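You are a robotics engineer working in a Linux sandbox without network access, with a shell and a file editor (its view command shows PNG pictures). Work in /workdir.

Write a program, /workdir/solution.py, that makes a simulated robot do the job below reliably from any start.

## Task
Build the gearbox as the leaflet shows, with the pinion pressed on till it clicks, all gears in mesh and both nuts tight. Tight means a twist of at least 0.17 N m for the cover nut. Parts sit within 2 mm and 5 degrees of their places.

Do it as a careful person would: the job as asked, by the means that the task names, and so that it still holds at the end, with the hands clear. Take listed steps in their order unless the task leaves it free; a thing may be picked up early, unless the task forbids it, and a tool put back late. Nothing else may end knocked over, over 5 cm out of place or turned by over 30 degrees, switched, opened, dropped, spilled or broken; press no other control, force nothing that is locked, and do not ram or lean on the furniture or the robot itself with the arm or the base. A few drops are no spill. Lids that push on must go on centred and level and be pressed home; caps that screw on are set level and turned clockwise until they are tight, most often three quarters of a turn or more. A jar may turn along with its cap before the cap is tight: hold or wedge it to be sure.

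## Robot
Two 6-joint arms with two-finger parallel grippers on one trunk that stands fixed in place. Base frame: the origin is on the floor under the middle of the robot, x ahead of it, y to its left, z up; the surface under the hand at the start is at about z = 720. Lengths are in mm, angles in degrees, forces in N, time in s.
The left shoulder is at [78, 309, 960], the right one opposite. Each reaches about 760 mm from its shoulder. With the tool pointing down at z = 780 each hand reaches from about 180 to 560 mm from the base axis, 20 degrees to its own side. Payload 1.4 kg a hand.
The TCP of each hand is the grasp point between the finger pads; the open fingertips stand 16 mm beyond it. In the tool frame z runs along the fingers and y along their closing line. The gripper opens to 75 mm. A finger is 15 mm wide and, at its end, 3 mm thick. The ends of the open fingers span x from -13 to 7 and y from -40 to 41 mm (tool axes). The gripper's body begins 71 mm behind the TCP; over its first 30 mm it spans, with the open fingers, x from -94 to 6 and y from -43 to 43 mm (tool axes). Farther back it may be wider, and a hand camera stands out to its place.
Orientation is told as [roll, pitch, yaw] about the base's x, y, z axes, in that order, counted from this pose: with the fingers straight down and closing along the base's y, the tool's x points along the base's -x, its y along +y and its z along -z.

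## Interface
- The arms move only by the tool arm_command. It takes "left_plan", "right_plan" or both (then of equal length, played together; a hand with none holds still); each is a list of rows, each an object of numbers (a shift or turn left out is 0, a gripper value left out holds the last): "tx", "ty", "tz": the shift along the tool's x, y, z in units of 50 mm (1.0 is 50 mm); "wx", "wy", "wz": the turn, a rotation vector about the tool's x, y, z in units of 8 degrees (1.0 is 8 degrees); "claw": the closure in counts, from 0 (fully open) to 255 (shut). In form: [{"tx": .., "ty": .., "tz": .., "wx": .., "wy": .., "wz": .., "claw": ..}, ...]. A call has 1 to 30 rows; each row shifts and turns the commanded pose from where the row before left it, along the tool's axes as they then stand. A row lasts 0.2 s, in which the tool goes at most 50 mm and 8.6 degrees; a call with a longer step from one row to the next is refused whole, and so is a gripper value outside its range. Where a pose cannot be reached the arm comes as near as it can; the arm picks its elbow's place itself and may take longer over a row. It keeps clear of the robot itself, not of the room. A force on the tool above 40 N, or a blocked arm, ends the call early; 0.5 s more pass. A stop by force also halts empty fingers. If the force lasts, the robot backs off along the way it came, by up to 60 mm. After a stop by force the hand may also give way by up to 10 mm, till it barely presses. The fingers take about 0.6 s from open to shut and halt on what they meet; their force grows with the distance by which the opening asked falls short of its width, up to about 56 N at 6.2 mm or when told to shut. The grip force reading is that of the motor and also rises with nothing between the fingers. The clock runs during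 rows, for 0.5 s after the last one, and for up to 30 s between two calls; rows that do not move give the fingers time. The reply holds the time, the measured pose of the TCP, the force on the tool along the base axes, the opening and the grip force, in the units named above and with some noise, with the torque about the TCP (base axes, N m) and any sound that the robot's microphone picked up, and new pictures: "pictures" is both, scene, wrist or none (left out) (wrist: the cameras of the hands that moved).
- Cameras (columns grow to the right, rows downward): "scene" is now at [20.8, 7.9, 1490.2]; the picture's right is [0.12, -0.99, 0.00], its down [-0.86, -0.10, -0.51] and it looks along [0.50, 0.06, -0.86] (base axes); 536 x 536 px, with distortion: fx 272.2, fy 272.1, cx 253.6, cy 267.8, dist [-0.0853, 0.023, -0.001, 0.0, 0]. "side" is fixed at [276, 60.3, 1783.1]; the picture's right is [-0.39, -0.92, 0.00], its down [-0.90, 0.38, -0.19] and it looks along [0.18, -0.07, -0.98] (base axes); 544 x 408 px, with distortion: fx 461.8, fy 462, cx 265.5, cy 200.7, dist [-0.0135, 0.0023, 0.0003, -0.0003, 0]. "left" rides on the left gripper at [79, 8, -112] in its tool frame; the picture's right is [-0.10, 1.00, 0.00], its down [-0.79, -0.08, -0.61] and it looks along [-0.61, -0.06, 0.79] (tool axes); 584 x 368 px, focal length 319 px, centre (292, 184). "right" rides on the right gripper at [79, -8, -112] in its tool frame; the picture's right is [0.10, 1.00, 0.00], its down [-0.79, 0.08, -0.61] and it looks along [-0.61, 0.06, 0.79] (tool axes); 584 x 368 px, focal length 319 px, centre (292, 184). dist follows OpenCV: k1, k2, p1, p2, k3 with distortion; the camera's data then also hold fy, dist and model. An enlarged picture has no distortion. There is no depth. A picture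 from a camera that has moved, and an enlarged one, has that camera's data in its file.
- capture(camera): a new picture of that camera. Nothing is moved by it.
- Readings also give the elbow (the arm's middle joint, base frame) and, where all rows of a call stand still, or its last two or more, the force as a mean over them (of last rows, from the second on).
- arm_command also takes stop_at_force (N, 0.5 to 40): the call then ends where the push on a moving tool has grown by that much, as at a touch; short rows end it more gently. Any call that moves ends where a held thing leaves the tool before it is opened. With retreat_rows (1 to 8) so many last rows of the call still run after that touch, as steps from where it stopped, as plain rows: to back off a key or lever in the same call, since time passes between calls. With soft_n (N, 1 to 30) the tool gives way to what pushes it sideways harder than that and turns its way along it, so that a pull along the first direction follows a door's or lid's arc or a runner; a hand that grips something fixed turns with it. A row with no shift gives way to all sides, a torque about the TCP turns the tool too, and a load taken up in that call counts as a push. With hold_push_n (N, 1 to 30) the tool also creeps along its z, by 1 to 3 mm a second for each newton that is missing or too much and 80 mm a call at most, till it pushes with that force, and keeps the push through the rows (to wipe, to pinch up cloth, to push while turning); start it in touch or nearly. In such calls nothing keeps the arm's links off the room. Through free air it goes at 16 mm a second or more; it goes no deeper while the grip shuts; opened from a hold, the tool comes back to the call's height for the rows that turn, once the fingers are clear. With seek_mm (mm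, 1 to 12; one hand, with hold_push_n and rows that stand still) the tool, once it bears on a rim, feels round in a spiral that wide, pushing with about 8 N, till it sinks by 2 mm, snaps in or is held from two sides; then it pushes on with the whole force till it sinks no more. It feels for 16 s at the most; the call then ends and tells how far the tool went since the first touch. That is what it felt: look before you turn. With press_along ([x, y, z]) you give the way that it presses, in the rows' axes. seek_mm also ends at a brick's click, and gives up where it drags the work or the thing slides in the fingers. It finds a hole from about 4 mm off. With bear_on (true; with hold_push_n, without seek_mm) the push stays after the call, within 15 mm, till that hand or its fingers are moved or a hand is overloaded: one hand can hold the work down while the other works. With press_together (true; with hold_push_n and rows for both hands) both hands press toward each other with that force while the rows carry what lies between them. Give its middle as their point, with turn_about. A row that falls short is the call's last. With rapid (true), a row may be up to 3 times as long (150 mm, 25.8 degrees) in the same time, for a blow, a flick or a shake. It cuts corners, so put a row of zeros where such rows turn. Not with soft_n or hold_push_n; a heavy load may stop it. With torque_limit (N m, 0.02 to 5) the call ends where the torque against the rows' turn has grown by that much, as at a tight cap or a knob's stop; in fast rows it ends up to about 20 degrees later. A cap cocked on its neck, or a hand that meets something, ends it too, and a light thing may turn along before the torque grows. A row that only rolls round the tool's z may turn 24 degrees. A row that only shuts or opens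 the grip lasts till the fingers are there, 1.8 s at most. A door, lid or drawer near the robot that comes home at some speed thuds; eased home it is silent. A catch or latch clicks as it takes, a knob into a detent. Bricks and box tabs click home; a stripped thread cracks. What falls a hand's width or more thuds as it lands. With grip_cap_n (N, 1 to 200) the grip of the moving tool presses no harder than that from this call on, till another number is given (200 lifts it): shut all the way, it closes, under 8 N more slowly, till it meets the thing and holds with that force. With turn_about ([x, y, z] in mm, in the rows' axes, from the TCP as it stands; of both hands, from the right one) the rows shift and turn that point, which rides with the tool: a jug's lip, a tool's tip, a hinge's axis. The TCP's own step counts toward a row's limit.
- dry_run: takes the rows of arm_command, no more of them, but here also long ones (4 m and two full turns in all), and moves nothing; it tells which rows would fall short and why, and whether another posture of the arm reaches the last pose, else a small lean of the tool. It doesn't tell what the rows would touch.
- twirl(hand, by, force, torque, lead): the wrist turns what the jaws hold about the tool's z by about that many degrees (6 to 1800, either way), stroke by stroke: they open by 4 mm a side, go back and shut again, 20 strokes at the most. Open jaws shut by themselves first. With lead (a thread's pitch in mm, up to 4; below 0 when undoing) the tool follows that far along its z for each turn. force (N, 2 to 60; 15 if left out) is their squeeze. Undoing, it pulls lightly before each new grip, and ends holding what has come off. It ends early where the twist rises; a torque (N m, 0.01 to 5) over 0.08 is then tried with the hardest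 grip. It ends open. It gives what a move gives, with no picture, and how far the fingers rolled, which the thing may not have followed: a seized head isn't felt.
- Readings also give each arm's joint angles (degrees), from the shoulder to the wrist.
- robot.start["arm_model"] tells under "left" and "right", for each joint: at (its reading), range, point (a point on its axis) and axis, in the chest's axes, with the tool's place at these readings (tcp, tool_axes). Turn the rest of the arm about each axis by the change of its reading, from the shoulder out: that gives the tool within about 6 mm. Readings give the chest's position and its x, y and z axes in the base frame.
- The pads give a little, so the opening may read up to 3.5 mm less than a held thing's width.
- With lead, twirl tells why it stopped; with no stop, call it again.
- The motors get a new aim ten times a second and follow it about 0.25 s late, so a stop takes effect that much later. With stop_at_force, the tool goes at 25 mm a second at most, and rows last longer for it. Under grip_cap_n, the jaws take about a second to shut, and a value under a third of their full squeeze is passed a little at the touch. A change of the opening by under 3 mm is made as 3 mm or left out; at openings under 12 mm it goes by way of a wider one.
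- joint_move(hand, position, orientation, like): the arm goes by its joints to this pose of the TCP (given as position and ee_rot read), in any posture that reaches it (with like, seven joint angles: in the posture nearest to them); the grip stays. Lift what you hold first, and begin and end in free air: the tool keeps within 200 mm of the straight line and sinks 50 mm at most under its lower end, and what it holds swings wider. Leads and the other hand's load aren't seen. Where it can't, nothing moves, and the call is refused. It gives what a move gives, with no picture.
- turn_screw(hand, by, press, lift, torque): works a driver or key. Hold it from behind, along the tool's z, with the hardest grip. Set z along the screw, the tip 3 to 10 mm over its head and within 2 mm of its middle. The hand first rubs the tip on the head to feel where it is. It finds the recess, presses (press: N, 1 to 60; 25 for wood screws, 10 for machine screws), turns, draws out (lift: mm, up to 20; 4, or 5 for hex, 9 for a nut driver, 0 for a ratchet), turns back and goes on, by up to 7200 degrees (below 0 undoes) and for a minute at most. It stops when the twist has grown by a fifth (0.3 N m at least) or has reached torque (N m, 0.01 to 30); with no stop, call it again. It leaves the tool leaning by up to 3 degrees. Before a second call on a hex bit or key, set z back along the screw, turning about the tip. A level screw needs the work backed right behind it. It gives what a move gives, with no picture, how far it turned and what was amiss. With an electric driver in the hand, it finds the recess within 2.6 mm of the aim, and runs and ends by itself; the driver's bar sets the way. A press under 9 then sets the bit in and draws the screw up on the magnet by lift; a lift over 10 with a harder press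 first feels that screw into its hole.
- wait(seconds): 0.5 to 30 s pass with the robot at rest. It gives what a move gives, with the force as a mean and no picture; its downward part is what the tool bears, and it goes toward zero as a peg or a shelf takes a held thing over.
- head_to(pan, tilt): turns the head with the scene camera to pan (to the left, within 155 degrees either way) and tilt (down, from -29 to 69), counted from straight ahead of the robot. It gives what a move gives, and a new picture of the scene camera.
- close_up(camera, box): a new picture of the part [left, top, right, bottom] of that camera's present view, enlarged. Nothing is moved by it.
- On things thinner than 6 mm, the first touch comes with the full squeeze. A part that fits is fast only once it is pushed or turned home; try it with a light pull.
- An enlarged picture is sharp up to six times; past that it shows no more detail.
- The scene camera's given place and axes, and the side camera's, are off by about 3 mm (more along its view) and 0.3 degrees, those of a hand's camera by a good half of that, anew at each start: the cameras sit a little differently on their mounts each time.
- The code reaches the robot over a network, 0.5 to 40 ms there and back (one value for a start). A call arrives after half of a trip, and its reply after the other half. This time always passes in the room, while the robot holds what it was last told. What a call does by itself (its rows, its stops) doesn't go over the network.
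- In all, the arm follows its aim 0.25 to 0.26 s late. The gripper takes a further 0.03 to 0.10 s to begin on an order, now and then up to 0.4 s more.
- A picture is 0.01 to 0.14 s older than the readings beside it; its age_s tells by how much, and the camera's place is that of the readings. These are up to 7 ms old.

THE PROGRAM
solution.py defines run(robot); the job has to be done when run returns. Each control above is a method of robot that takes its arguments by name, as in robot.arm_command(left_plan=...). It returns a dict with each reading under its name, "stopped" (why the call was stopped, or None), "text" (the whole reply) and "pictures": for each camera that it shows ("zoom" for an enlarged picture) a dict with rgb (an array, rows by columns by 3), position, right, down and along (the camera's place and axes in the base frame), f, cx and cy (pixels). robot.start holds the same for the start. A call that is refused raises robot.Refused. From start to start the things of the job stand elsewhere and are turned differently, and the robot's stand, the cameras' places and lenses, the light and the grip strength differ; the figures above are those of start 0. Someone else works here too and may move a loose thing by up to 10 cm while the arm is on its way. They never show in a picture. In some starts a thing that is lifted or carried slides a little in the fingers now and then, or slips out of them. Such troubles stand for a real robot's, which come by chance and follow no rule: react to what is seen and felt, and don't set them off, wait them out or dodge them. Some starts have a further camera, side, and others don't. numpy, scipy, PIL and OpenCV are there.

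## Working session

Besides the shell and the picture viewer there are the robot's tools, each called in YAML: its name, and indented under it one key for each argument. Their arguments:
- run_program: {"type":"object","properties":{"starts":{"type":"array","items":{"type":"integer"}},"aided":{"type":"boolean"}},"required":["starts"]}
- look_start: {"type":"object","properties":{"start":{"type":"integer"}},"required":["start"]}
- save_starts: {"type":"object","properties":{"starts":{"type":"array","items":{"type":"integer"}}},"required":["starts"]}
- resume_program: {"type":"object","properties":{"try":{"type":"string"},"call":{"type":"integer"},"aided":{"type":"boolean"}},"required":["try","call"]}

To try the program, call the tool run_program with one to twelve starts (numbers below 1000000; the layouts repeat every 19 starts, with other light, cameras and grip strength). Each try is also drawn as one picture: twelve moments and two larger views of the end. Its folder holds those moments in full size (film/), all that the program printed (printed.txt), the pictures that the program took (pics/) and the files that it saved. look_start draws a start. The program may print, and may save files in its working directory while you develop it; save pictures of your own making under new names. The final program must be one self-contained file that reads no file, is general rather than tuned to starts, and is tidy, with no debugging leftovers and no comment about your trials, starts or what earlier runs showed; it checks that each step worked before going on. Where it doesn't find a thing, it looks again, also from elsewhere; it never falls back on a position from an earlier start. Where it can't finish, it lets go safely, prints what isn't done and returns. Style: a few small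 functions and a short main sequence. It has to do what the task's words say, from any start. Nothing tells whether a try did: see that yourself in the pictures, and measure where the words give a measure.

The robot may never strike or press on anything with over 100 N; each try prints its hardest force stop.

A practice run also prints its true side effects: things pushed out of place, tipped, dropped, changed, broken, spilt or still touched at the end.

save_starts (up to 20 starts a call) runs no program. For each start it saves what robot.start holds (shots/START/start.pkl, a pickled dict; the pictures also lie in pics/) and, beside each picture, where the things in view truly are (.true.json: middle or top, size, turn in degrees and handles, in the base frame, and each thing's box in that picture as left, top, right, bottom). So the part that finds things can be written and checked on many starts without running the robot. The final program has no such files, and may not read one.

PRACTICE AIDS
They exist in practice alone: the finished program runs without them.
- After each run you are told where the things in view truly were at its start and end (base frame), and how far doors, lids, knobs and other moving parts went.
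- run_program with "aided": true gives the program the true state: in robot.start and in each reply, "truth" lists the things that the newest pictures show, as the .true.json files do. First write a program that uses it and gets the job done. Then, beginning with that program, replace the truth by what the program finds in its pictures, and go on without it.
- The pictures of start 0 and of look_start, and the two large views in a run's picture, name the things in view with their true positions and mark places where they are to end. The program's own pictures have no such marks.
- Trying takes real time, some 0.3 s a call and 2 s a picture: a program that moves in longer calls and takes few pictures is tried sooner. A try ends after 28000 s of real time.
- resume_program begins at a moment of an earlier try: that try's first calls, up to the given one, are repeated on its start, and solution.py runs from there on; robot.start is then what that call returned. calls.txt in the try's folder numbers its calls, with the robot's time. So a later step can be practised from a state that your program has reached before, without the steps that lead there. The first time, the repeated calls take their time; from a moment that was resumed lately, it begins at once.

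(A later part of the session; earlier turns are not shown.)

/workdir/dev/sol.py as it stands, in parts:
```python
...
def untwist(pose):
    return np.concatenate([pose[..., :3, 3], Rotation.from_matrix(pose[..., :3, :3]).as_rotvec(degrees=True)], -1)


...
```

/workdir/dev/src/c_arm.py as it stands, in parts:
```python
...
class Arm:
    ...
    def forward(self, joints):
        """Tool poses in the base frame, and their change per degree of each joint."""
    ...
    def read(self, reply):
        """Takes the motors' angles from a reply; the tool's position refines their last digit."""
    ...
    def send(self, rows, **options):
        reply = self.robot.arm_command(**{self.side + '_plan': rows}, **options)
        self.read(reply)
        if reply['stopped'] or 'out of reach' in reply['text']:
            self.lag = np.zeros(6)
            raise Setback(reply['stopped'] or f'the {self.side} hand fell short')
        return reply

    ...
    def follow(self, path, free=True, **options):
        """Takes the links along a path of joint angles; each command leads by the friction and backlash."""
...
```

```bash
cd /workdir/dev; cat src/b_vision.py
```

```text
# ---------------------------------------------------------------- fitting models to pictures

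Fit = namedtuple('Fit', 'pose quality spread')


def camera_pose(picture):
    axes = np.array([picture['right'], picture['down'], picture['along']]).T
    return frame(picture['position'], Rotation.from_matrix(axes).as_matrix())


def moved(pose, marks):
    return np.c_[apply(pose, marks[:, :3]), marks[:, 3:6] @ pose[:3, :3].T, marks[:, 6:]]


class Sight:
    """A picture with the pose of its camera and a mask of what the robot's own hand hides."""

    def __init__(self, picture, camera, hand=()):
        self.image, self.camera = picture['rgb'].astype(np.float32), camera
        self.focal, self.centre = picture['f'], np.array([picture['cx'], picture['cy']]) - .5
        self.free = np.zeros(self.image.shape[:2], np.uint8)
        self.free[3:-3, 3:-3] = 1
        for corners in hand:
            hull = cv2.convexHull(np.int32(self.pixels(corners)))
            cv2.fillConvexPoly(self.free, hull, 0)
            cv2.polylines(self.free, [hull], True, 0, 3)

    def pixels(self, points):
        seen = apply(inv(self.camera), points)
        return seen[..., :2] / np.maximum(seen[..., 2:], 1) * self.focal + self.centre

    def sample(self, layer, points):
        column, row = np.moveaxis(np.clip(np.rint(self.pixels(points)), 0, np.array(self.free.shape[::-1]) - 1), -1, 0)
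        return layer[row.astype(int), column.astype(int)]

    def marks(self, body, others, step=8):
        """The body's marks that can be seen from here, in the work frame."""
        eye = self.camera[:3, 3]
        own_eye = apply(inv(body.pose), eye)
        groups = [edges(solid, own_eye, step) for solid in body.solids] + [body.lines]
        owner = np.repeat(np.arange(len(groups)), [len(g) for g in groups])
        marks = np.vstack(groups)
        hidden = (body.covers(marks[:, :3], own_eye) & (owner[:, None] != np.arange(len(body.solids)))).any(1)
        marks = moved(body.pose, marks[~hidden])
        marks = marks[self.sample(self.free, marks[:, :3]) > 0]
        for other in others:
            if other is not body:
                back = inv(other.pose)
                marks = marks[~other.covers(apply(back, marks[:, :3]), apply(back, eye)).any(1)]
        return marks

    def profiles(self, marks, pivot, reach):
        """Edge strength across each mark within reach pixels, and how a twist at the pivot shifts the mark."""
        at = self.pixels(marks[:, :3])
        half = self.pixels(marks[:, :3] + marks[:, 3:6]) - at
        normal = unit(half)[:, ::-1] * [-1, 1]
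        across = at[:, None] + np.arange(-reach - 2, reach + 3)[:, None] * normal[:, None]
        colour = np.mean([cv2.remap(self.image, np.float32(across + w * half[:, None]), None, cv2.INTER_LINEAR,
                                    borderMode=cv2.BORDER_REPLICATE) for w in np.linspace(-1, 1, 5)], 0)
        v = gaussian_filter1d(np.einsum('nkc,nc->nk', colour, marks[:, 6:9]), .6, axis=1)
        light = gaussian_filter1d(colour.mean(2), 2, axis=1)[:, 2:-2] + 15
        step = (v[:, 1:-3] - v[:, 3:-1]) / light / .12
        ridge = (2 * v[:, 2:-2] - v[:, :-4] - v[:, 4:] - .5 * np.abs(v[:, :-4] - v[:, 4:])) / light / .04
        strength = np.choose(marks[:, 9:].astype(int), [step, 1.5 * np.abs(step), ridge])
        seen = apply(inv(self.camera), marks[:, :3])
        slope = np.c_[normal, -(normal * seen[:, :2]).sum(1) / seen[:, 2]] * self.focal / seen[:, 2:]
        slope = slope @ (inv(self.camera) @ pivot)[:3, :3]
        return strength, np.c_[slope, np.radians(np.cross(apply(inv(pivot), marks[:, :3]), slope))]

    def rough_twist(self, marks, pivot, doubt):
        """Evolves a population of twists toward the one that lays most marks on edges."""
        spread = np.median(norm(self.profiles(marks, pivot, 1)[1] * doubt, axis=1))
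        reach = int(np.clip(3.5 * spread, 6, 90))
        strength, slope = self.profiles(marks, pivot, reach)
        rng = np.random.default_rng(len(marks))
        crowd = rng.normal(size=(1500, 6)) * doubt
        for generation in range(10):
            soft = gaussian_filter1d(np.clip(strength - .3, 0, 1), max(.8, spread / 4 * .7 ** generation), axis=1)
            soft = np.sqrt(soft + .02 * soft.max())
            soft[:, [0, -1]] = soft.mean(1, keepdims=True)
            score = soft[np.arange(len(marks)), np.clip(np.rint(crowd @ slope.T).astype(int) + reach, 0, 2 * reach)].sum(1)
            best = crowd[np.argsort(.02 * ((crowd / doubt) ** 2).sum(1) - score / (score.std() + 1e-9))[:40]]
            a, b, c = best[rng.integers(40, size=(3, 500))]
            crowd = np.vstack([best, a + .5 * (b - c)])
        return best[0]

    def fit(self, marks, pivot, doubt, rough=False):
        """The motion that lays the marks on the picture's edges; doubt is its expected size in the pivot's axes."""
        doubt = np.maximum(doubt, 1e-3)
        if len(marks) < 8:
            return Fit(np.eye(4), 0, doubt)
        total = self.rough_twist(marks, pivot, doubt) if rough else np.zeros(6)
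        rows = np.arange(len(marks))
        for reach in (4, 3, 2, 2):
            strength, slope = self.profiles(moved(pivot @ twist(total) @ inv(pivot), marks), pivot, reach + 1)
            steps, inner = np.arange(-reach, reach + 1), strength[:, 1:-1]
            peaks = np.clip(inner, 0, 4) * (inner >= strength[:, :-2]) * (inner >= strength[:, 2:])
            i = np.argmax(peaks * np.exp(-.5 * (steps / reach) ** 2), 1)
            before, peak, after = (strength[rows, i + k] for k in range(3))
            offset = steps[i] + np.clip(.5 * (after - before) / np.maximum(2 * peak - before - after, 1e-6), -.5, .5)
            trust, change = np.clip(peaks[rows, i] - .25, 0, 1), np.zeros(6)
            for scale in (reach / 2, reach / 3, max(reach / 5, .5)):
                weighted = slope.T * 2 * trust / (1 + ((offset - slope @ change) / scale) ** 2) ** 2
                information = weighted @ slope + np.diag(doubt ** -2)
                change = np.linalg.solve(information, weighted @ offset - total / doubt ** 2)
            total = total + change
        quality = np.mean(np.minimum(3 * trust, 1) * np.exp(-(offset - slope @ change) ** 2))
        return Fit(pivot @ twist(total) @ inv(pivot), quality, np.sqrt(np.diag(inv(information))))

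    def contrast(self, solids, spots, reach, count):
        """How well the top rims of the solids stand out when they are put at each spot (x, y, z, yaw)."""
        marks = np.vstack([edges(s._replace(bottom=s.top), np.zeros(3), 4 * reach) for s in solids])
        marks = marks[np.random.default_rng(0).permutation(len(marks))[:count]]
        outward = reach * unit(marks[:, [4, 3, 5]] * [1, -1, 0])
        pairs = np.stack([marks[:, :3] - outward, marks[:, :3] + outward])
        scale = self.focal / norm(spots[:, :3].mean(0) - self.camera[:3, 3])
        soft = cv2.GaussianBlur(self.image, (0, 0), max(.5, reach * scale / 2))
        scores = []
        for some in np.array_split(spots, len(spots) // 5000 + 1):
            flat = (pairs[..., 0] + 1j * pairs[..., 1]) * np.exp(1j * np.radians(some[:, 3]))[:, None, None]
            points = np.stack(np.broadcast_arrays(flat.real, flat.imag, pairs[..., 2]), -1) + some[:, None, None, :3]
            colour = self.sample(soft, points)
            step = ((colour[:, 0] - colour[:, 1]) * marks[:, 6:9]).sum(2) / (colour.mean((1, 3)) + 15)
            scores.append((np.tanh(step / .25) * self.sample(self.free, points[:, 0])).mean(1))
        return np.concatenate(scores)

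    def find(self, body, spots, pitch, others, doubt, tries):
        """The best fit of the body near the most promising spots, which lie pitch apart."""
        plain = [rod(s.corner - 1.5, s.bottom, s.top, s.tint) if s.teeth else s for s in body.solids]
        score = self.contrast(plain, spots, max(pitch, 2), 40)
        best, model = Fit(None, 0, None), Body(body.name, body.solids, lines=body.lines)
        for _ in range(tries):
            spot = spots[np.argmax(score)]
            score[(norm(spots[:, :3] - spot[:3], axis=1) < 4 * pitch) & (np.abs(wrap(spots[:, 3] - spot[3])) < 20)] = -1
            if body.solids[0].teeth:
                near = lattice(spot[:3], 1.5, .75, np.arange(0, 180, 1.5))
                spot = near[np.argmax(self.contrast([s for s in body.solids if s.teeth], near, .7, 100))]
            model.pose = upright(*spot)
            for rough in (pitch > 2, False):
                fit = self.fit(self.marks(model, others), model.pose, doubt, rough)
                model.pose = fit.pose @ model.pose
            if fit.quality > best.quality:
                best = fit._replace(pose=model.pose)
        return best


def lattice(centre, reach, pitch, yaws=(0,)):
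    """Spots (x, y, z, yaw) round a centre."""
    x, y = (c + np.arange(-r, r + 1e-6, pitch) for c, r in zip(centre, np.broadcast_to(reach, 2)))
    return np.stack(np.meshgrid(x, y, centre[2], yaws), -1).reshape(-1, 4)
```

```bash
cd /workdir/dev; cat src/c_arm.py
```

```text
# ---------------------------------------------------------------- the arms

JOINTS = [0, 1, 3, 4, 5, 6]
FRICTION = np.array([.28, .55, .42, .38, .48, .36])     # how far a sliding joint trails its command
BACKLASH = np.array([.13, 0, 0, 0, .07, 0])             # how far a link trails its motor
STIFFNESS = np.array([80, 80, 80, 10, 10, 10.])         # N m per radian
JERK = .08                                              # how far off a small step of a joint ends
FINGERS_DOWN = frame([0, 0, 0], np.diag([-1., 1, -1]))
TIP = np.array([2, 0, 15.])                             # between the fingertips, in the tool frame

# A finger in the tool frame with y counted from its pad: the outline that the hand camera sees, and its bulk.
FINGER_RIM = np.array([[7, 15.9, -35], [7, 6.9, -13.5], [7, 2.26, 12.5], [7, 0, 13.15], [-4, 0, 14.7], [-16.9, 0, .2], [-35, 1.35, -19]])
FINGER = np.array([[x, y, z] for z in np.arange(-58, 16, 4.6)
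                   for y in (0, np.interp(z, [-58, -35, -13.5, 16], [27, 16, 7.5, 3]))
                   for x in np.arange(7, np.interp(z, [-58, -50, -36, 0, 16], [-96, -75, -52, -19, -6]), -4)])
PALM = np.array([[x, y, z] for x in np.linspace(-94, 10, 9) for y in np.linspace(-50, 50, 11) for z in (-56, -75)])
CAMERA = np.array([[x, y, z] for x in (30, 50, 70, 100) for y in (-22, -8, 8, 22) for z in (-103, -120, -135)])


def both_fingers(points, opening):
    return [(points + [0, opening / 2, 0]) * [1, side, 1] for side in (1, -1)]


def claw_for(opening):
    return int(np.clip(round(255 * (1 - opening / 75)), 0, 255))


def hand_at(point, heading, tilt):
    """Tool pose with the fingertips just over the point, closing level and leaning forward along the heading."""
    corner = 5 * np.sin(np.radians(tilt)) + 1
    return upright(*point, heading) @ twist([0, 0, corner, 0, -tilt, 0]) @ FINGERS_DOWN @ frame(-TIP)


class Arm:
    """One arm: its kinematics, what is known of its errors, and motion that allows for its friction."""

    def __init__(self, robot, side):
        self.robot, self.side = robot, side
        model = robot.start['arm_model'][side]
        chest = frame(robot.start['chest position'], np.transpose(robot.start['chest axes']))
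        self.home, self.limits = np.array(model['at'])[JOINTS], np.array(model['range'])[JOINTS]
        self.axes = unit(np.array(model['axis'])[JOINTS] @ chest[:3, :3].T)
        self.points = apply(chest, np.array(model['point'])[JOINTS])
        self.tool = chest @ frame(model['tcp'], Rotation.from_matrix(np.transpose(model['tool_axes'])).as_matrix())
        self.screws = np.zeros((6, 4, 4))
        self.screws[:, :3, :3] = np.cross(np.eye(3), self.axes[:, None])
        self.screws[:, :3, 3] = np.cross(self.points, self.axes)
        self.work = np.eye(4)               # the work frame in the base frame
        self.motors = self.home
        self.lag = np.zeros(6)              # command minus motor
        self.play = np.zeros(6)             # motor minus link
        self.error = np.zeros(6)            # true joint angle minus link, as last seen by the camera
        self.free = True                    # whether the last move was through free air
        self.last_seen = None               # motor angles at the last look
        self.load = self.hold = None        # the part in the fingers and its pose in the tool frame
        self.read(robot.start)
        self.mount = inv(self.forward(self.motors)[0]) @ camera_pose(robot.start['pictures'][side])

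    def forward(self, joints):
        """Tool poses in the base frame, and their change per degree of each joint."""
        angle = np.radians(joints - self.home)[..., None, None]
        links = np.eye(4) + np.sin(angle) * self.screws + (1 - np.cos(angle)) * (self.screws @ self.screws)
        for i in range(1, 6):
            links[..., i, :, :] = links[..., i - 1, :, :] @ links[..., i, :, :]
        pose = links[..., 5, :, :] @ self.tool
        axes = (links[..., :3, :3] @ self.axes[..., None])[..., 0]
        points = (links[..., :3, :3] @ self.points[..., None])[..., 0] + links[..., :3, 3]
        return pose, np.concatenate([np.radians(np.cross(axes, pose[..., None, :3, 3] - points)), axes], -1).swapaxes(-1, -2)

    def inverse(self, poses, joints):
        """Joint angles for tool poses in the base frame, sought from the given ones, and how far they miss."""
        joints = np.broadcast_to(joints, poses.shape[:-2] + (6,)).astype(float)
        weight = np.array([1, 1, 1, 4, 4, 4.])
        for _ in range(30):
            now, slope = self.forward(joints)
            miss = untwist(poses @ inv(now))
            miss[..., :3] = poses[..., :3, 3] - now[..., :3, 3]
            miss, slope = miss * weight, slope * weight[:, None]
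            if np.abs(miss).max() < .005:
                break
            back = slope.swapaxes(-1, -2)
            step = np.linalg.solve(back @ slope + .01 * np.eye(6), back @ miss[..., None])[..., 0]
            joints = joints + step * 20 / np.maximum(np.abs(step).max(-1, keepdims=True), 20)
            joints[..., 2] = np.maximum(joints[..., 2], 12)
        return joints, norm(miss, axis=-1)

    def read(self, reply):
        """Takes the motors' angles from a reply; the tool's position refines their last digit."""
        motors = np.array(reply[self.side + '_joint angles'])[JOINTS]
        pose, slope = self.forward(motors)
        miss = reply[self.side + '_position'] - pose[:3, 3]
        motors = motors + np.linalg.solve(slope[:3].T @ slope[:3] + 4 * np.eye(6), slope[:3].T @ miss)
        self.play = np.clip(self.play + motors - self.motors, -BACKLASH, BACKLASH)
        self.motors, self.opening, self.reply = motors, reply[self.side + '_grip_width'], reply

    @property
    def joints(self):
        return self.motors - self.play + self.error

    @property
    def pose(self):
        return inv(self.work) @ self.forward(self.joints)[0]

    @property
    def friction(self):
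        """The shoulder rubs the more, the farther the arm is stretched out."""
        return FRICTION + [0, np.interp(self.motors[1], [5, 50], [0, .45]), 0, 0, 0, 0]

    def seen_at(self, pose):
        self.error = self.error + self.inverse(self.work @ pose, self.joints)[0] - self.joints
        self.last_seen = self.motors

    def send(self, rows, **options):
        reply = self.robot.arm_command(**{self.side + '_plan': rows}, **options)
        self.read(reply)
        if reply['stopped'] or 'out of reach' in reply['text']:
            self.lag = np.zeros(6)
            raise Setback(reply['stopped'] or f'the {self.side} hand fell short')
        return reply

    def command(self, targets, claw=None, **options):
        """Plays joint commands as rows of tool steps."""
        poses = self.forward(np.vstack([self.motors + self.lag, targets]))[0]
        steps = untwist(inv(poses[:-1]) @ poses[1:]) / [50, 50, 50, 8, 8, 8]
        rows = [dict(zip(('tx', 'ty', 'tz', 'wx', 'wy', 'wz'), map(float, step))) for step in steps] + [{'tx': 0}]
        if claw is not None:
            rows[0]['claw'] = claw
        for first in range(0, len(rows), 30):
            reply = self.send(rows[first:first + 30], **options)
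        self.lag = targets[-1] - self.motors
        return reply

    def follow(self, path, free=True, **options):
        """Takes the links along a path of joint angles; each command leads by the friction and backlash."""
        motors, lag, play, at = self.motors, self.lag, self.play, self.joints
        targets, way = [], np.zeros(6)
        for joints in path:
            go = np.abs(joints - at) > .02
            way = np.where(go, np.sign(joints - at), way)
            lead = np.where(go & self.free & (lag * way > self.friction), lag, way * self.friction)
            lag = np.where(go, lead, lag if self.free else np.clip(lag, -self.friction, self.friction))
            play, at = np.where(go, way * BACKLASH, play), np.where(go, joints, at)
            targets.append(at - self.error + play + lag)
        reply = self.command(targets, **options)
        self.free = free
        if free:
            slid = (way * (self.motors - motors) > .05) | (np.abs(path[-1] - path[0]) > 2)
            self.lag = np.where(slid, way * self.friction, self.lag)
        return reply

    def wind_up(self, wrench):
        """By how much the commands must lead the motors for a force (N) and a torque (N m) on the load."""
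        slope = self.slope_at(self.hold[:3, 3] if self.load else TIP)
        return np.degrees(np.degrees(wrench[:3] @ slope[:3]) / 1000 + wrench[3:] @ slope[3:]) / STIFFNESS

    def lean(self, change):
        """Shifts the joint commands while the hand is in touch with something."""
        self.free = False
        return self.command(self.motors + self.lag + np.outer(np.linspace(0, 1, int(np.abs(change).max() / .8) + 2)[1:], change))

    def press(self, push):
        """Pushes straight down (N) on what the hand touches, or eases off."""
        lag = self.wind_up([0, 0, -push, 0, 0, 0])
        lag[1:3] += np.sign(lag[1:3]) * self.friction[1:3]
        return self.lean(lag - self.lag)

    def slope_at(self, point):
        """How a point that rides on the tool shifts and turns in the work frame per degree of each joint."""
        pose, slope = self.forward(self.joints)
        slope[:3] += np.radians(np.cross(slope[3:].T, pose[:3, :3] @ point)).T
        return np.kron(np.eye(2), self.work[:3, :3].T) @ slope

    def line(self, goal, speed):
        """Joint path for a straight move of the fingertips at speed mm a row, gentle at both ends."""
        start, end = self.joints, self.inverse(self.work @ goal, self.posture(goal))[0]
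        a, b = apply(self.work @ self.pose, TIP), apply(self.work @ goal, TIP)
        turn = norm(untwist(inv(self.pose) @ goal)[3:])
        rows = max(norm(b - a) / speed, turn / 6, np.abs(end - start).max() / 8)
        count = int(rows + 3) if rows > 1.5 else int(rows + 1)
        pace = np.minimum(np.minimum(np.arange(count), np.arange(count)[::-1]) + 1, 3)
        share = (np.cumsum(pace) / pace.sum())[:, None]
        guess = start + share * (end - start)
        poses = self.forward(guess)[0]
        poses[:, :3, 3] = a + share * (b - a) - poses[:, :3, :3] @ TIP
        return self.inverse(poses, guess)[0]

    def posture(self, poses):
        """Rough joint angles for tool poses in the work frame."""
        poses = self.work @ poses
        out = poses[..., :2, 3] - self.points[0, :2]
        bearing = np.degrees(np.arctan2(out[..., 1], out[..., 0]))
        heading = np.degrees(np.arctan2(-poses[..., 0, 1], poses[..., 1, 1]))
        way = np.sign(self.axes[0, 2])
        return np.stack(np.broadcast_arrays(way * bearing, 45, 60, 60, 90, way * wrap(bearing - heading)), -1)

    def move(self, goal, speed=35, **options):
        return self.follow(self.line(goal, speed), **options)

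    def miss(self, goal, point):
        """What a point that rides on the tool lacks to its place at the goal, and the turn that is lacking."""
        pose = self.pose
        return np.r_[apply(goal, point) - apply(pose, point), untwist(goal @ inv(pose))[3:]]

    def trim(self, goal, point, weight):
        """A small correction by those joints whose jerks harm the least."""
        slope = self.slope_at(point) * weight[:, None]
        miss, options = self.miss(goal, point) * weight, []
        for used in np.array(list(np.ndindex((2,) * 6))):
            step = np.linalg.lstsq(slope * used, miss, rcond=1e-4)[0]
            options.append((norm(miss - slope @ step) ** 2 + norm(slope * used * JERK) ** 2 + .02 * step @ step, step))
        return self.follow([self.joints + min(options, key=lambda option: option[0])[1]])

    def set_opening(self, width):
        return self.send([{'claw': claw_for(width)}])
```

```bash
cd /workdir/dev; cat src/d_bench.py
```

```text
# ---------------------------------------------------------------- the bench

MAT_HEIGHT = 740
PARKS = {'left': ([230, 450, 960], 20), 'right': ([230, -450, 960], -20)}
SHELF = 215, 875        # the hand camera keeps ahead of or above the robot's own shelf (base frame)
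CARRY = 112             # nothing that moves across the bench hangs lower than this
STANDING = np.array([2, 2, 0, 0, 0, 3.])


Plan = namedtuple('Plan', 'arm take put tilt')


class Part(Body):
    """A loose part: its seat (y, z) on the housing, how far over the seat it meets its pin or hole,
    the height and width at which it is gripped, and how high its foot stands on the board."""

    def __init__(self, name, solids, seat, entry, grip, width, stand=0):
        super().__init__(name, solids)
        self.seat, self.entry, self.grip, self.width, self.stand = upright(0, *seat), entry, grip, width, stand
        self.placed = False


def parts_list():
    """The parts in the leaflet's order."""
    gears = zip(('white gear', 'yellow gear', 'red gear'), (28, 30, 32), (LIGHT, YELLOW, RED), BUSHES, BUSH_TOPS)
    return [Part('pinion', PINION, (SPINDLE, 35), 10, 2.5, 21),
            *[Part('axle', AXLE, (y, 24), top - 24, 38, 6, 3) for y, top in zip(BUSHES[:3], BUSH_TOPS)],
            *[Part(name, compound(teeth, tint), (y, top), 82 - top, 8, 21) for name, teeth, tint, y, top in gears],
            Part('blue gear', OUTPUT, (BUSHES[3], BUSH_TOPS[3] - 16), 16, 24, 18, 2),
            *[Part('pillar', PILLAR, (y, DECK), STUD_TOP - DECK, 26, 14) for y in STUDS],
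            Part('cover', COVER, (0, 75), 19.6, -1, 34, 7),
            *[Part('nut', NUT, (y, 80), 8, 3, 23.4) for y in STUDS]]


class Bench:
    """The board, the housing, the parts and the arms, as last seen."""

    def __init__(self, robot):
        self.robot, self.parts = robot, parts_list()
        self.arms = [Arm(robot, side) for side in PARKS]
        self.board = Body('board', [MAT] + FIXTURES, np.eye(4), GRID)
        self.housing = Body('housing', HOUSING, np.eye(4))
        self.work = None

    @property
    def bodies(self):
        for arm in self.arms:
            if arm.load:
                arm.load.pose = arm.pose @ arm.hold
        return [self.board, self.housing] + [part for part in self.parts if part.pose is not None]

    def park(self, arm):
        place, heading = PARKS[arm.side]
        goal = inv(arm.work) @ hand_at(place, heading, 0)
        if norm(untwist(inv(goal) @ arm.pose)) > 30:
            arm.move(goal, 42)

    def head_sight(self, box):
        picture = self.robot.close_up(camera='scene', box=[float(v) for v in box])['pictures']['zoom']
        return Sight(picture, inv(self.work) @ camera_pose(picture))

    def align(self, sight, pivot, doubt):
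        """Corrects the pose of a sight's camera by the board and the housing."""
        for rough in (True, False):
            marks = np.vstack([sight.marks(body, self.bodies) for body in (self.board, self.housing)])
            fit = sight.fit(marks, pivot, doubt, rough)
            sight.camera = inv(fit.pose) @ sight.camera
        return fit

    def find_board(self):
        """Sets the work frame from the whole view of the head camera."""
        self.work = np.eye(4)
        rows, columns = self.robot.start['pictures']['scene']['rgb'].shape[:2]
        sight = self.head_sight([0, 0, columns, rows])
        spots = lattice([480, 0, MAT_HEIGHT], [260, 300], 10, np.arange(-180, 180, 6))
        fit = sight.find(Body('board', [MAT, HOUSING[0]]), spots, 10, [], np.array([8, 8, 5, .3, .3, 3]), 4)
        self.work = fit.pose
        return fit

    def head_sights(self):
        """Two enlarged views from the head that cover the mat."""
        whole = Sight(self.robot.start['pictures']['scene'], inv(self.work) @ camera_pose(self.robot.start['pictures']['scene']))
        sights = []
        for side in (-1, 1):
            corners = whole.pixels([[x, side * y, z] for x in (-205, 125) for y in (-30, 315) for z in (0, 50)])
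            sights.append(self.head_sight([*corners.min(0), *corners.max(0)]))
            self.align(sights[-1], np.eye(4), np.array([5, 5, 5, .5, .5, 1.5]))
        return sights

    def spots_for(self, part, sight):
        """Free places on the board where the part could stand, and their pitch."""
        if part.name == 'axle':
            spots, pitch = np.c_[RACK_HOLES, np.zeros(3)], 1
        else:
            pitch = 2 if part.round else 6
            spots = lattice([MAT.x, 0, part.stand], [MAT.half_x, MAT.half_y], pitch, [0] if part.round else np.arange(0, 360, 4))
        spots = spots[sight.sample(sight.free, spots[:, :3] + [0, 0, part.height]) > 0]
        for body in self.bodies[1:]:
            spots = spots[body.distance(spots[:, :3]).min(1) > part.sizes[0, 2] - 2]
        return spots, pitch

    def survey(self, sights):
        """Finds the loose parts, large ones first."""
        loose = [part for part in self.parts if not part.placed]
        for part in loose:
            part.pose = None
        for part in sorted(loose, key=lambda p: -p.radius):
            doubt = STANDING * [1, 1, 0, 0, 0, 1] * (1 if part.round else 2)
            fits = []
            for sight in sights:
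                spots, pitch = self.spots_for(part, sight)
                if len(spots):
                    fits.append(sight.find(part, spots, pitch, self.bodies, doubt, 4))
            best = max(fits, key=lambda fit: fit.quality)
            part.pose = best.pose
        for name in ('axle', 'pillar', 'nut'):
            alike = [part for part in loose if part.name == name]
            for part, pose in zip(alike, sorted((part.pose for part in alike), key=lambda pose: -pose[1, 3])):
                part.pose = pose

    def start(self):
        for arm in self.arms:
            self.park(arm)
        self.find_board()
        sights = self.head_sights()
        self.survey(sights)
        for arm in self.arms:
            arm.work = self.work
            self.calibrate(arm)

    def calibrate(self, arm):
        """Finds from the open fingers how the camera sits on the hand."""
        sight = Sight(self.robot.start['pictures'][arm.side], arm.mount)
        left, right = both_fingers(FINGER_RIM, 75)
        marks = strokes(np.r_[left[:-1], right[1:]], np.r_[left[1:], right[:-1]], -LIGHT, STEP, 2)
        fit = sight.fit(marks, np.eye(4), np.array([2, 2, 2, .15, .15, .15]), True)
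        arm.mount = inv(fit.pose) @ arm.mount
        return fit

    def hand_sight(self, arm, picture):
        hand = [apply(arm.pose, points) for points in both_fingers(FINGER, arm.opening + 1) + [PALM * [1, 1.5, 1]]]
        return Sight(picture, arm.pose @ arm.mount, hand)

    def look(self, arm):
        """Takes a picture with the hand camera and learns from it where the hand truly is."""
        picture = self.robot.capture(camera=arm.side)['pictures'][arm.side]
        gone = 100 if arm.last_seen is None else min(norm(arm.motors - arm.last_seen), 60)
        doubt = np.repeat([1.2 + .08 * gone, .3 + .025 * gone], 3)
        for widen in (1, 2):
            sight = self.hand_sight(arm, picture)
            fit = self.align(sight, frame(apply(arm.pose, TIP)), widen * doubt)
            if fit.quality > .3:
                arm.seen_at(sight.camera @ inv(arm.mount))
                return self.hand_sight(arm, picture)
        raise Setback('the hand camera cannot make out the board')

    def refind(self, sight, part, reach):
        """Looks for a standing part within reach of where it was."""
        spots = lattice(part.pose[:3, 3], reach, 1, [yaw_of(part.pose)])
        fit = sight.find(part, spots, 1, [body for body in self.bodies if body is not part], STANDING, 2)
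        if fit.quality > .4:
            part.pose = fit.pose
        return fit

    def check_hold(self, sight, arm):
        """Measures how the part sits in the fingers now."""
        part, pose = arm.load, arm.pose
        arm.hold = arm.grasp
        pivot = upright(*apply(pose, TIP), yaw_of(pose @ FINGERS_DOWN))
        others = self.bodies
        fit = sight.fit(sight.marks(part, others), pivot, np.array([.5, .3, .5, .2, 1, 1]), True)
        if fit.quality > .3:
            arm.hold = inv(pose) @ fit.pose @ part.pose
        return fit

    def gaps(self, poses, opening, but):
        """The least gap between the hand at each pose and each solid on the bench."""
        points = np.vstack(both_fingers(FINGER, opening) + [PALM, CAMERA])
        points = points @ poses[:, :3, :3].swapaxes(1, 2) + poses[:, None, :3, 3]
        gaps = []
        for body in self.bodies:
            if body is not but:
                near = (points[..., 2] < body.pose[2, 3] + body.height + 20) & (norm(points[..., :2] - body.pose[:2, 3], axis=-1) < body.radius + 30)
                gap = np.full(near.shape + (len(body.solids),), 20, np.float32)
                gap[near] = body.distance(points[near])
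                gaps.append(gap.min(1))
        return np.hstack(gaps)

    def effort(self, arm, poses, opening, part):
        """How awkward it is for the arm to stand at each pose and to rise from it."""
        cost = np.zeros(len(poses))
        for rise in (0, CARRY + part.grip + 15 - poses[0, 2, 3]):
            joints, miss = arm.inverse(arm.work @ raised(poses, rise), arm.posture(poses))
            room = np.minimum(joints - arm.limits[:, 0], arm.limits[:, 1] - joints).min(1)
            cost += (np.maximum(60 - joints[:, 2], 0) / 30) ** 2 + (joints[:, 5] / 110) ** 2
            camera = (arm.forward(joints - arm.error)[0] @ arm.mount)[:, :3, 3]
            cost += (np.maximum(np.minimum(SHELF[0] - camera[:, 0], SHELF[1] - camera[:, 2]), 0) / 5) ** 2
            cost[(miss > .5) | (room < 7) | (joints[:, 2] < 20)] = np.inf
        able = np.isfinite(cost)
        if able.any():
            gaps = self.gaps(poses[able], opening, part)
            cost[able] += (np.maximum(6 - gaps, 0) ** 2).sum(1) / 5 + np.where(gaps.min(1) < .3, 100, 0)
        return cost

    def plan(self, part):
        """The arm and the grip with which the part is best taken and set down."""
        options = []
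        for arm in self.arms:
            for tilt in (0, 10, 18, 25, 30, 35, 40):
                if part.round:
                    grips = np.array([hand_at([0, 0, part.grip], heading, tilt) for heading in range(-120, 121, 5)])
                else:
                    grips = np.array([hand_at([0, y, part.grip], heading, tilt) for heading in (-90, 90) for y in range(-50, 51, 10)])
                origin = frame(part.pose[:3, 3]) if part.round else part.pose
                take = self.effort(arm, origin @ grips, part.width + 14, part)
                put = self.effort(arm, self.housing.pose @ part.seat @ grips, part.width + 7, part)
                if not part.round:
                    take = put = (take + put + (grips[:, 1, 3] / 40) ** 2) / 2
                i, j = np.argmin(take), np.argmin(put)
                options.append((take[i] + put[j] + ((tilt - 10) / 20) ** 2, Plan(arm, inv(part.pose) @ origin @ grips[i], grips[j], tilt)))
        cost, plan = min(options, key=lambda option: option[0])
        if cost > 100:
            raise Setback(f'no hand can bring the {part.name} to its place')
        return plan, cost
```

```bash
cd /workdir/dev; cat src/e_steps.py; cat devtail.py; cat x4.py; cat x6.py; cat mk.sh
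```

```text
# ---------------------------------------------------------------- taking and setting down

def hang_of(arm):
    """How far the fingertips or the load hang below the tool's origin."""
    lowest = min(apply(arm.pose, TIP)[2], (arm.pose @ arm.hold)[2, 3] if arm.load else np.inf)
    return arm.pose[2, 3] - lowest


def rise(arm):
    lacking = CARRY + hang_of(arm) - arm.pose[2, 3]
    if lacking > 10:
        arm.move(raised(arm.pose, lacking), 20)


def travel(bench, arm, goal, opening=None):
    """Rises, crosses the bench and stops high over the goal."""
    for other in bench.arms:
        if other is not arm:
            bench.park(other)
    rise(arm)
    arm.move(raised(goal, max(CARRY + hang_of(arm) - goal[2, 3], 25)), claw=None if opening is None else claw_for(opening))


def settle(arm, goal, within):
    """Moves to the goal and corrects by the joints' readings."""
    arm.move(goal, 6)
    for _ in range(4):
        if norm(arm.miss(goal, TIP)[:3]) < within:
            break
        arm.trim(goal, TIP, np.array([1, 1, 1, .7, .7, .7]))


def pick(bench, part, plan):
    arm, turn = plan.arm, yaw_of(part.pose)

    def grip(height=0):
        return upright(*part.pose[:3, 3] + [0, 0, height], turn if part.round else yaw_of(part.pose)) @ plan.take

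    travel(bench, arm, grip(), part.width + 14)
    bench.look(arm)
    clear = min(part.height, 45) - part.grip + 6
    for height, reach in ((clear + 18, 8), (clear, 3)):
        arm.move(grip(height), 15)
        if bench.refind(bench.look(arm), part, reach).quality < .4:
            raise Setback(f'the {part.name} is not where it was')
    for _ in range(3):
        settle(arm, grip(), 1.2)
        bench.look(arm)
        if norm(arm.miss(grip(), TIP)[:3]) < 1.8:
            break
    arm.set_opening(0)
    bench.refind(bench.look(arm), part, 3)
    arm.load = part
    arm.hold = arm.grasp = inv(arm.pose) @ part.pose
    if abs(arm.opening - part.width + 1.5) > 3.5:
        raise Setback(f'the fingers missed the {part.name}')
    arm.move(raised(arm.pose, 25), 6)


def seat_goal(bench, arm, yaw, height):
    """The tool pose that holds the load upright over its seat."""
    return bench.housing.pose @ arm.load.seat @ upright(z=height, yaw=yaw) @ inv(arm.hold)


def offset_of(bench, arm):
    """Where the load's foot is, counted from its seat."""
    return (inv(bench.housing.pose @ arm.load.seat) @ arm.pose @ arm.hold)[:3, 3]


def meshing_yaw(bench, sight, part, yaw):
    """The nearest yaw at which a gear's teeth stand over the gaps of the gear that drives it."""
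    gears = [gear for gear in bench.parts if gear.solids[0].teeth]
    if part not in gears[1:]:
        return yaw
    driver, teeth = gears[gears.index(part) - 1], part.solids[0].teeth
    bench.refind(sight, driver, 1)
    return yaw + wrap(-yaw_of(inv(bench.housing.pose) @ driver.pose) * 12 / teeth - yaw, 360 / teeth)


def offer(bench, arm, plan):
    """Brings the load to high over its pin or hole; returns the yaw at which it is to go on."""
    part = arm.load
    yaw = yaw_of(plan.put @ arm.hold) if part.round else 0
    travel(bench, arm, seat_goal(bench, arm, yaw, part.entry))
    sight = bench.look(arm)
    bench.check_hold(sight, arm)
    return meshing_yaw(bench, sight, part, yaw)


def feel(bench, arm, depth):
    """Bears on the rim and nudges the load toward its hole; tells whether it sank in."""
    arm.press(5)
    for _ in range(8):
        offset = offset_of(bench, arm)
        if offset[2] < arm.load.entry - depth or norm(offset[:2]) > 5:
            break
        arm.lean(arm.wind_up([*-.45 * unit(offset[:2]), 0, 0, 0, 0]))
    bench.look(arm)
    return offset_of(bench, arm)[2] < arm.load.entry - 3


def enter(bench, arm, yaw):
    """Starts the load on its pin or in its hole."""
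    part = arm.load
    for _ in range(6):
        for _ in range(3):
            arm.move(seat_goal(bench, arm, yaw, part.entry + 7), 8)
            bench.check_hold(bench.look(arm), arm)
            if norm(offset_of(bench, arm) - [0, 0, part.entry + 7]) < 5:
                break
        for _ in range(3):
            arm.move(seat_goal(bench, arm, yaw, part.entry - 3), 3, free=False)
            if offset_of(bench, arm)[2] < part.entry + 1:
                break
        if norm(offset_of(bench, arm)[:2]) < 4 and feel(bench, arm, 4.5):
            return
        arm.press(0)
    raise Setback(f'the {part.name} does not find its hole')


def lower(bench, arm, yaw):
    """Slides the load down to its seat, turning it to and fro where it is held up."""
    for turn in (0, 0, 5, -5, 9, -9):
        arm.move(seat_goal(bench, arm, yaw + turn, -2), 6, free=False)
        arm.press(5)
        bench.check_hold(bench.look(arm), arm)
        if offset_of(bench, arm)[2] < (3 if arm.load.name == 'pinion' else 1):
            return
    raise Setback(f'the {arm.load.name} does not go down')


def press_home(bench, arm):
    for push in (12, 16, 20, 23, 26):
        if 'snap' in arm.press(push)['text']:
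            return
    raise Setback('the pinion does not click')


def release(bench, arm):
    part = arm.load
    arm.press(0)
    part.pose, part.placed, arm.load = bench.housing.pose @ part.seat @ upright(yaw=yaw_of(arm.pose @ arm.hold)), True, None
    arm.set_opening(part.width + 7)
    arm.move(raised(arm.pose, 25), 6)




# ================================================================ development hooks
import pickle, time, os
np.set_printoptions(precision=2, suppress=True, linewidth=200)
LOGF = None
def log(*a):
    global LOGF
    LOGF = LOGF or open('dev.log', 'w')
    print(*a, file=LOGF, flush=True)
class Proxy:
    def __init__(s, robot, n=0):
        s._r = robot; s.start = robot.start; s.Refused = robot.Refused; s.n = n; s.calls = []; s.time = 0; s.truth = {}
    def __getattr__(s, name):
        f = getattr(s._r, name)
        def call(**k):
            r = f(**k); s.n += 1; s.time = r.get('time', s.time)
            s.calls.append((s.n, name, k, {a: b for a, b in r.items() if a != 'pictures'}))
            if r.get('truth'): s.truth = r['truth']
            return r
        return call
def overlay(sight, markss, k=1.5, cols=((0,255,0),(255,0,255),(0,255,255),(255,255,0))):
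    im = cv2.resize(np.uint8(sight.image), None, fx=k, fy=k, interpolation=cv2.INTER_CUBIC)
    for i, m in enumerate(markss):
        for u in sight.pixels(m[:, :3]):
            cv2.circle(im, tuple(np.int32(((u+.5)*k-.5)*8)), 4, cols[min(i, 3)], -1, cv2.LINE_AA, 3)
    return im
def hook(cls, name):
    f = getattr(cls, name)
    def deco(g):
        setattr(cls, name, lambda self, *a, **k: g(f, self, *a, **k))
    return deco
def stamp(r): return '[%d %.0f]' % (r.n, r.time)
def state(b):
    return dict(work=b.work, housing=b.housing.pose, parts=[{k: v for k, v in p.__dict__.items() if k in ('pose', 'placed', 'stand')} for p in b.parts],
                arms=[dict({k: v for k, v in a.__dict__.items() if k not in ('robot', 'load', 'reply')}, load=b.parts.index(a.load) if a.load else None) for a in b.arms])
def save(b, tag):
    os.makedirs('st', exist_ok=True); pickle.dump(state(b), open('st/%s_%d.pkl' % (tag, b.robot.n), 'wb')); log(stamp(b.robot), 'STATE', tag)
def restore(robot, f):
    s = pickle.load(open(f, 'rb')); b = Bench.__new__(Bench); r = Proxy(robot, int(f[:-4].split('_')[-1]))
    r.start = pickle.load(open(os.path.dirname(f) + '/start.pkl', 'rb')); Bench.__init__(b, r)
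    os.makedirs('st', exist_ok=True); pickle.dump(r.start, open('st/start.pkl', 'wb'))
    b.work = s['work']; b.housing.pose = s['housing']
    for p, d in zip(b.parts, s['parts']): p.__dict__.update(d)
    for a, d in zip(b.arms, s['arms']): a.__dict__.update({k: v for k, v in d.items() if k != 'friction'}); a.load = None if d['load'] is None else b.parts[d['load']]
    return b
def begin(robot):
    os.makedirs('st', exist_ok=True); pickle.dump(dict(robot.start), open('st/start.pkl', 'wb'))
    return Bench(Proxy(robot))
def finish(b):
    pickle.dump(b.robot.calls, open('calls.pkl', 'wb')); pickle.dump(MOVES, open('moves.pkl', 'wb'))
def snap(b, sight, part=None, tag=''):
    os.makedirs('ov', exist_ok=True)
    ms = [np.vstack([sight.marks(x, b.bodies) for x in (b.board, b.housing)])] + ([sight.marks(part, b.bodies)] if part else [])
    cv2.imwrite('ov/%03d%s.jpg' % (b.robot.n, tag), overlay(sight, ms)[..., ::-1])
MOVES = []
@hook(Bench, 'align')
def _(f, b, sight, pivot, doubt):
    r = f(b, sight, pivot, doubt); b.lastfit = r; return r
@hook(Bench, 'look')
def _(f, b, arm):
    before = arm.pose; st = state(b); s = f(b, arm); d = untwist(arm.pose @ inv(before)); d[:3] = apply(arm.pose, TIP) - apply(before, TIP)
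    log(stamp(b.robot), 'look', arm.side[0], 'q%.2f' % b.lastfit.quality, 'sd%.2f' % norm(b.lastfit.spread[:3]), 'corr', d, 'tip', apply(arm.pose, TIP), *(['load', untwist(arm.pose @ arm.hold)] if arm.load else []))
    os.makedirs('lk', exist_ok=True); pickle.dump((st, arm.side, np.uint8(s.image), s.focal, s.centre, state(b)), open('lk/%03d.pkl' % b.robot.n, 'wb'))
    snap(b, s, arm.load); return s
@hook(Bench, 'refind')
def _(f, b, sight, part, reach):
    r = f(b, sight, part, reach); log('    refind', part.name, 'q%.2f' % r.quality, r.pose is not None and untwist(r.pose)[[0, 1, 2, 5]]); snap(b, sight, part); return r
@hook(Bench, 'check_hold')
def _(f, b, sight, arm):
    before = arm.pose @ arm.hold; r = f(b, sight, arm); d = untwist(arm.pose @ arm.hold @ inv(before)); d[:3] = (arm.pose @ arm.hold - before)[:3, 3]
    log('    hold q%.2f' % r.quality, 'change', d, 'sd', r.spread); snap(b, sight, arm.load); return r
@hook(Bench, 'calibrate')
def _(f, b, arm):
    r = f(b, arm); log('mount', arm.side, r.quality, untwist(r.pose)); return r
@hook(Arm, 'follow')
def _(f, a, path, free=True, **k):
    m0, l0, j0, p0 = a.motors, a.lag, a.joints, a.play; r = f(a, path, free, **k)
    MOVES.append((a.robot.n, a.side, free, m0, l0, p0, np.array(path) - j0, a.motors, a.lag, a.joints - j0))
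    log(stamp(a.robot), 'move n%d' % len(path), 'want', path[-1] - j0, 'err', a.joints - path[-1], 'mm', a.forward(a.joints)[0][:3, 3] - a.forward(path[-1])[0][:3, 3], *([] if free else ['lag', a.lag]), said(r))
    return r
@hook(Arm, 'set_opening')
def _(f, a, w):
    r = f(a, w); log(stamp(a.robot), 'open', w, '->', a.opening, r[a.side + '_grip_force'], said(r)); return r
def said(r):
    keys = ('time:', 'left_', 'right_', 'chest', 'head pan', 'left joints', 'right joints', 'stops so far')
    return ' '.join(l for l in r['text'].split('\n') if not l.startswith(keys))[:300]
def force(a):
    r = a.reply; return 'F%s T%s' % (r.get(a.side + '_mean force', r[a.side + '_force']), r[a.side + '_torque'])
@hook(Arm, 'press')
def _(f, a, push, *k, **kk):
    r = f(a, push, *k, **kk); log(stamp(a.robot), 'press', push, *k, *kk.values(), 'at', untwist(a.pose @ a.hold if a.load else a.pose @ frame(TIP) @ FINGERS_DOWN), force(a), said(r)); return r
@hook(Arm, 'lean')
def _(f, a, ch):
    r = f(a, ch)
    if np.abs(ch[1:3]).max() < .3: log(stamp(a.robot), '  lean', 'at', untwist(a.pose @ a.hold if a.load else a.pose @ frame(TIP) @ FINGERS_DOWN), force(a), said(r))
    return r
def truth(b, name=''):
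    W = inv(b.work); h = [t for t in b.robot.truth if 'housing' in t['name']]
    o = np.array(h[0]['centre'][:2] + [740]) if h else b.work[:3, 3]
    return [(t['name'], *(np.array(t['centre']) - o)[:2].tolist(), t['foot_top_z'][0] - 740, t['yaw'], t['tilt']) for t in b.robot.truth if name.split()[0] in t['name'] and 'foot_top_z' in t]
def wrapf(name):
    f = globals()[name]
    def g(*a, **k):
        log('--', name); r = f(*a, **k)
        if r is not None: log('--', name, '->', r)
        return r
    globals()[name] = g
for n_ in ('pick', 'offer', 'enter', 'feel', 'lower', 'release'): wrapf(n_)
import traceback
def run(robot):
    b = begin(robot)
    try:
        b.start(); save(b, 'start')
        for p in b.parts[:11]:
            for attempt in range(3):
                try:
                    plan, c = b.plan(p); a = plan.arm; log('=====', p.name, a.side, plan.tilt)
                    pick(b, p, plan); break
                except Setback as e:
                    log('SETBACK', e); a.load = None; a.set_opening(p.width + 14); rise(a); b.park(a); b.survey(b.head_sights())
            yaw = offer(b, a, plan); save(b, 'offered')
            enter(b, a, yaw); lower(b, a, yaw)
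            if p.name == 'pinion': press_home(b, a)
            release(b, a); s = b.look(a); b.refind(s, p, 2); save(b, 'placed')
            log('TRUTH', truth(b, p.name))
    except Setback as e:
        log('SETBACK', e); print(e)
    finally:
        finish(b)
def run(robot):
    b = restore(robot, '/workdir/runs/020_start12/st/set_385.pkl'); a = b.arms[0]; p = a.load
    def at(h, z): return b.housing.pose @ p.seat @ hand_at([0, 0, z + 4], h, 10)
    def swing(h0, h1, z, **k):
        poses = np.array([at(h, z) for h in np.linspace(h0, h1, int(abs(h1 - h0) / 8) + 2)[1:]])
        return a.follow(a.inverse(a.work @ poses, a.posture(poses))[0], **k)
    def head(): return yaw_of(a.pose @ FINGERS_DOWN)
    try:
        z = 6; h0, h1 = 50, -110
        swing(head(), h1, z - 3, free=False); a.load = None; p.placed = True
        for stroke in range(16):
            a.press(0); a.set_opening(40); swing(h1, h0, z); s = b.look(a)
            p.pose = b.housing.pose @ p.seat @ upright(z=z); fit = s.fit(s.marks(p, b.bodies), p.pose, np.array([.2, .2, 1.5, 0, 0, 0]), True)
            z = (fit.pose @ p.pose)[2, 3] - 80; log('NUT', fit.quality, z, truth(b, 'nut')[0], 'miss', a.miss(at(h0, z), TIP))
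            if norm(a.miss(at(h0, z), TIP)[:3]) > 2: settle(a, at(h0, z), 1.5)
            a.set_opening(0)
            if z < .5: save(b, 'nearly'); break
            try:
                swing(h0, h1, z - 1, free=False, torque_limit=.12); log('   turned', force(a))
            except Setback as e:
                log('STOP', e, head(), force(a)); h1 = head(); save(b, 'stopped'); break
        h = head()
        for k in range(40):
            h -= 5 if k else 0; a.move(at(h, z), 3, free=False); t = a.reply['left_torque'][2]
            log('slow', h, head(), 'lag', a.lag[5], force(a))
            if t > .1 or k % 5 == 0: b.robot.capture(camera='left'); log('NUT', truth(b, 'nut')[0])
            if h < -120: break
    except Setback as e:
        log('SETBACK', e); print(e)
    finally:
        finish(b)
#!/bin/bash
# mk.sh [tail]: builds dev/sol.py (clean) and solution.py (clean + dev tail)
cd /workdir/dev
cat src/[a-z]_*.py > sol.py
if [ -n "$1" ]; then cat sol.py devtail.py "$1" > ../solution.py; else cp sol.py ../solution.py; fi
python3 -m py_compile ../solution.py
```

```bash
cd /workdir/dev; python3 - <<'E'
import re
f='src/c_arm.py'; s=open(f).read()
old=s[s.index('    def command(self'):s.index('    def follow(self')]
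new='''    def steps(self, path):
        """The tool's steps between joint angles, in the units of a row."""
        poses = self.forward(path)[0]
        return untwist(inv(poses[:-1]) @ poses[1:]) / [50, 50, 50, 8, 8, 8]

    def command(self, targets, claw=None, **options):
        """Plays joint commands as rows of tool steps."""
        path = np.vstack([self.motors + self.lag, targets])
        pieces = (1.03 * norm(self.steps(path).reshape(-1, 2, 3), axis=2).max(1)).astype(int) + 1
        path = np.vstack([path[:1]] + [np.linspace(a, b, n + 1)[1:] for a, b, n in zip(path, path[1:], pieces)])
        rows = [dict(zip(('tx', 'ty', 'tz', 'wx', 'wy', 'wz'), map(float, step))) for step in self.steps(path)] + [{'tx': 0}]
        if claw is not None:
            rows[0]['claw'] = claw
        for first in range(0, len(rows), 30):
            reply = self.send(rows[first:first + 30], **options)
        self.lag = targets[-1] - self.motors
        return reply

'''
open(f,'w').write(s.replace(old,new))
E
sed -i 's|abs(h1 - h0) / 8|abs(h1 - h0) / 7|' x6.py; ./mk.sh x6.py; cat ../runs/021_start12/dev.log | cut -c1-250 | tail -20
```

```text
[386 570] move n11 want [  2.15  -0.05   0.41   7.28  -9.67 -77.71] err [ 0.12 -0.38 -0.31  0.33 -0.3   0.01] mm [ 0.05 -2.12  3.71] lag [ 0.16 -0.43  0.73  0.05 -0.18 -0.37] 
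[387 571] press 0 at [  -0.06   94.81   92.39   -9.81   -7.2  -109.9 ] F[-2.2, 0.6, -1.6] T[-0.02, 0.05, -0.01] 
[388 572] open 40 -> 40.4 0.0 
[389 577] move n21 want [ -4.01   0.13   0.01   1.    19.9  155.83] err [ 0.03 -0.1   0.23  0.12  0.3  -0.24] mm [-1.23  1.52 -0.35] 
[390 577] look l q0.96 sd0.23 corr [ 0.45 -0.32 -1.82 -0.02  0.   -0.01] tip [-0.8  98.31 89.69]
NUT 0.42694932866436913 5.083857404259533 ('cover nut', 0.0, 97.0, 86.0, -141.0, 0) miss [ 0.8  -1.31  1.26 -0.39 -0.1   0.27]
[391 578] open 0 -> 22.4 52.2 
```

resume_program:
  try: "020_start12"
  call: 385
  aided: true

```text
start 12: the program ran to its end; ended at 828 s after 132 calls; force stops 0; side effects: gb nut is still touched; picture: runs/022_start12/film.png
truly, at the start (base frame, mm): gear axle middle [272.0, 90.0, 772.0], turned -90.0 degrees; gear axle middle [272.0, 45.0, 772.0], turned -90.0 degrees; gear axle middle [272.0, 0.0, 772.0], turned -90.0 degrees; white gear middle [372.0, -185.0, 748.0], turned -90.0 degrees; yellow gear middle [452.0, 245.0, 748.0], turned -90.0 degrees; red gear middle [367.0, 180.0, 748.0], turned -90.0 degrees; blue output gear middle [457.0, -265.0, 769.0], turned -90.0 degrees; cover pillar middle [352.0, 252.0, 760.0], turned -90.0 degrees; cover pillar middle [352.0, -272.0, 760.0], turned -90.0 degrees; bearing cover middle [262.0, -185.0, 752.0], turned -90.0 degrees; motor pinion middle [462.0, 160.0, 746.0], turned -90.0 degrees; cover nut middle [262.0, 245.0, 746.0], turned -90.0 degrees; cover nut middle [262.0, 185.0, 746.0], turned -90.0 degrees; motor spindle middle [397.0, 62.0, 779.0], turned to 0.0 degrees (shut 0.0, open 360.0); motor housing middle [397.0, -10.0, 784.0], turned -90.0 degrees; grey work board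 middle [357.0, -10.0, 739.0], turned -90.0 degrees
truly, at the end (base frame, mm): gear axle middle [396.0, 32.0, 793.0], turned -89.0 degrees; white gear middle [396.0, 32.0, 784.0], turned -61.0 degrees; yellow gear middle [396.0, 1.0, 791.0], turned -115.0 degrees; red gear middle [396.0, -33.0, 798.0], turned -113.0 degrees; blue output gear middle [397.0, -68.0, 808.0], turned -60.0 degrees; cover pillar middle [397.0, 87.0, 794.0], turned -110.0 degrees; bearing cover middle [396.0, -9.0, 820.0], turned -90.0 degrees; cover nut middle [397.0, 88.0, 826.0], turned -63.0 degrees; cover nut middle [262.0, 185.0, 746.0], turned -90.0 degrees; motor housing middle [397.0, -9.0, 784.0], turned -90.0 degrees; grey work board middle [357.0, -10.0, 739.0], turned -90.0 degrees; gearbox leaflet middle [738.0, -18.0, 853.0], turned -75.0 degrees
truly, parts that move: motor spindle turns from 0 (shut) to 360 (open) degrees: 0 at the start, 0 to 0 on the way, 0 at the end
```

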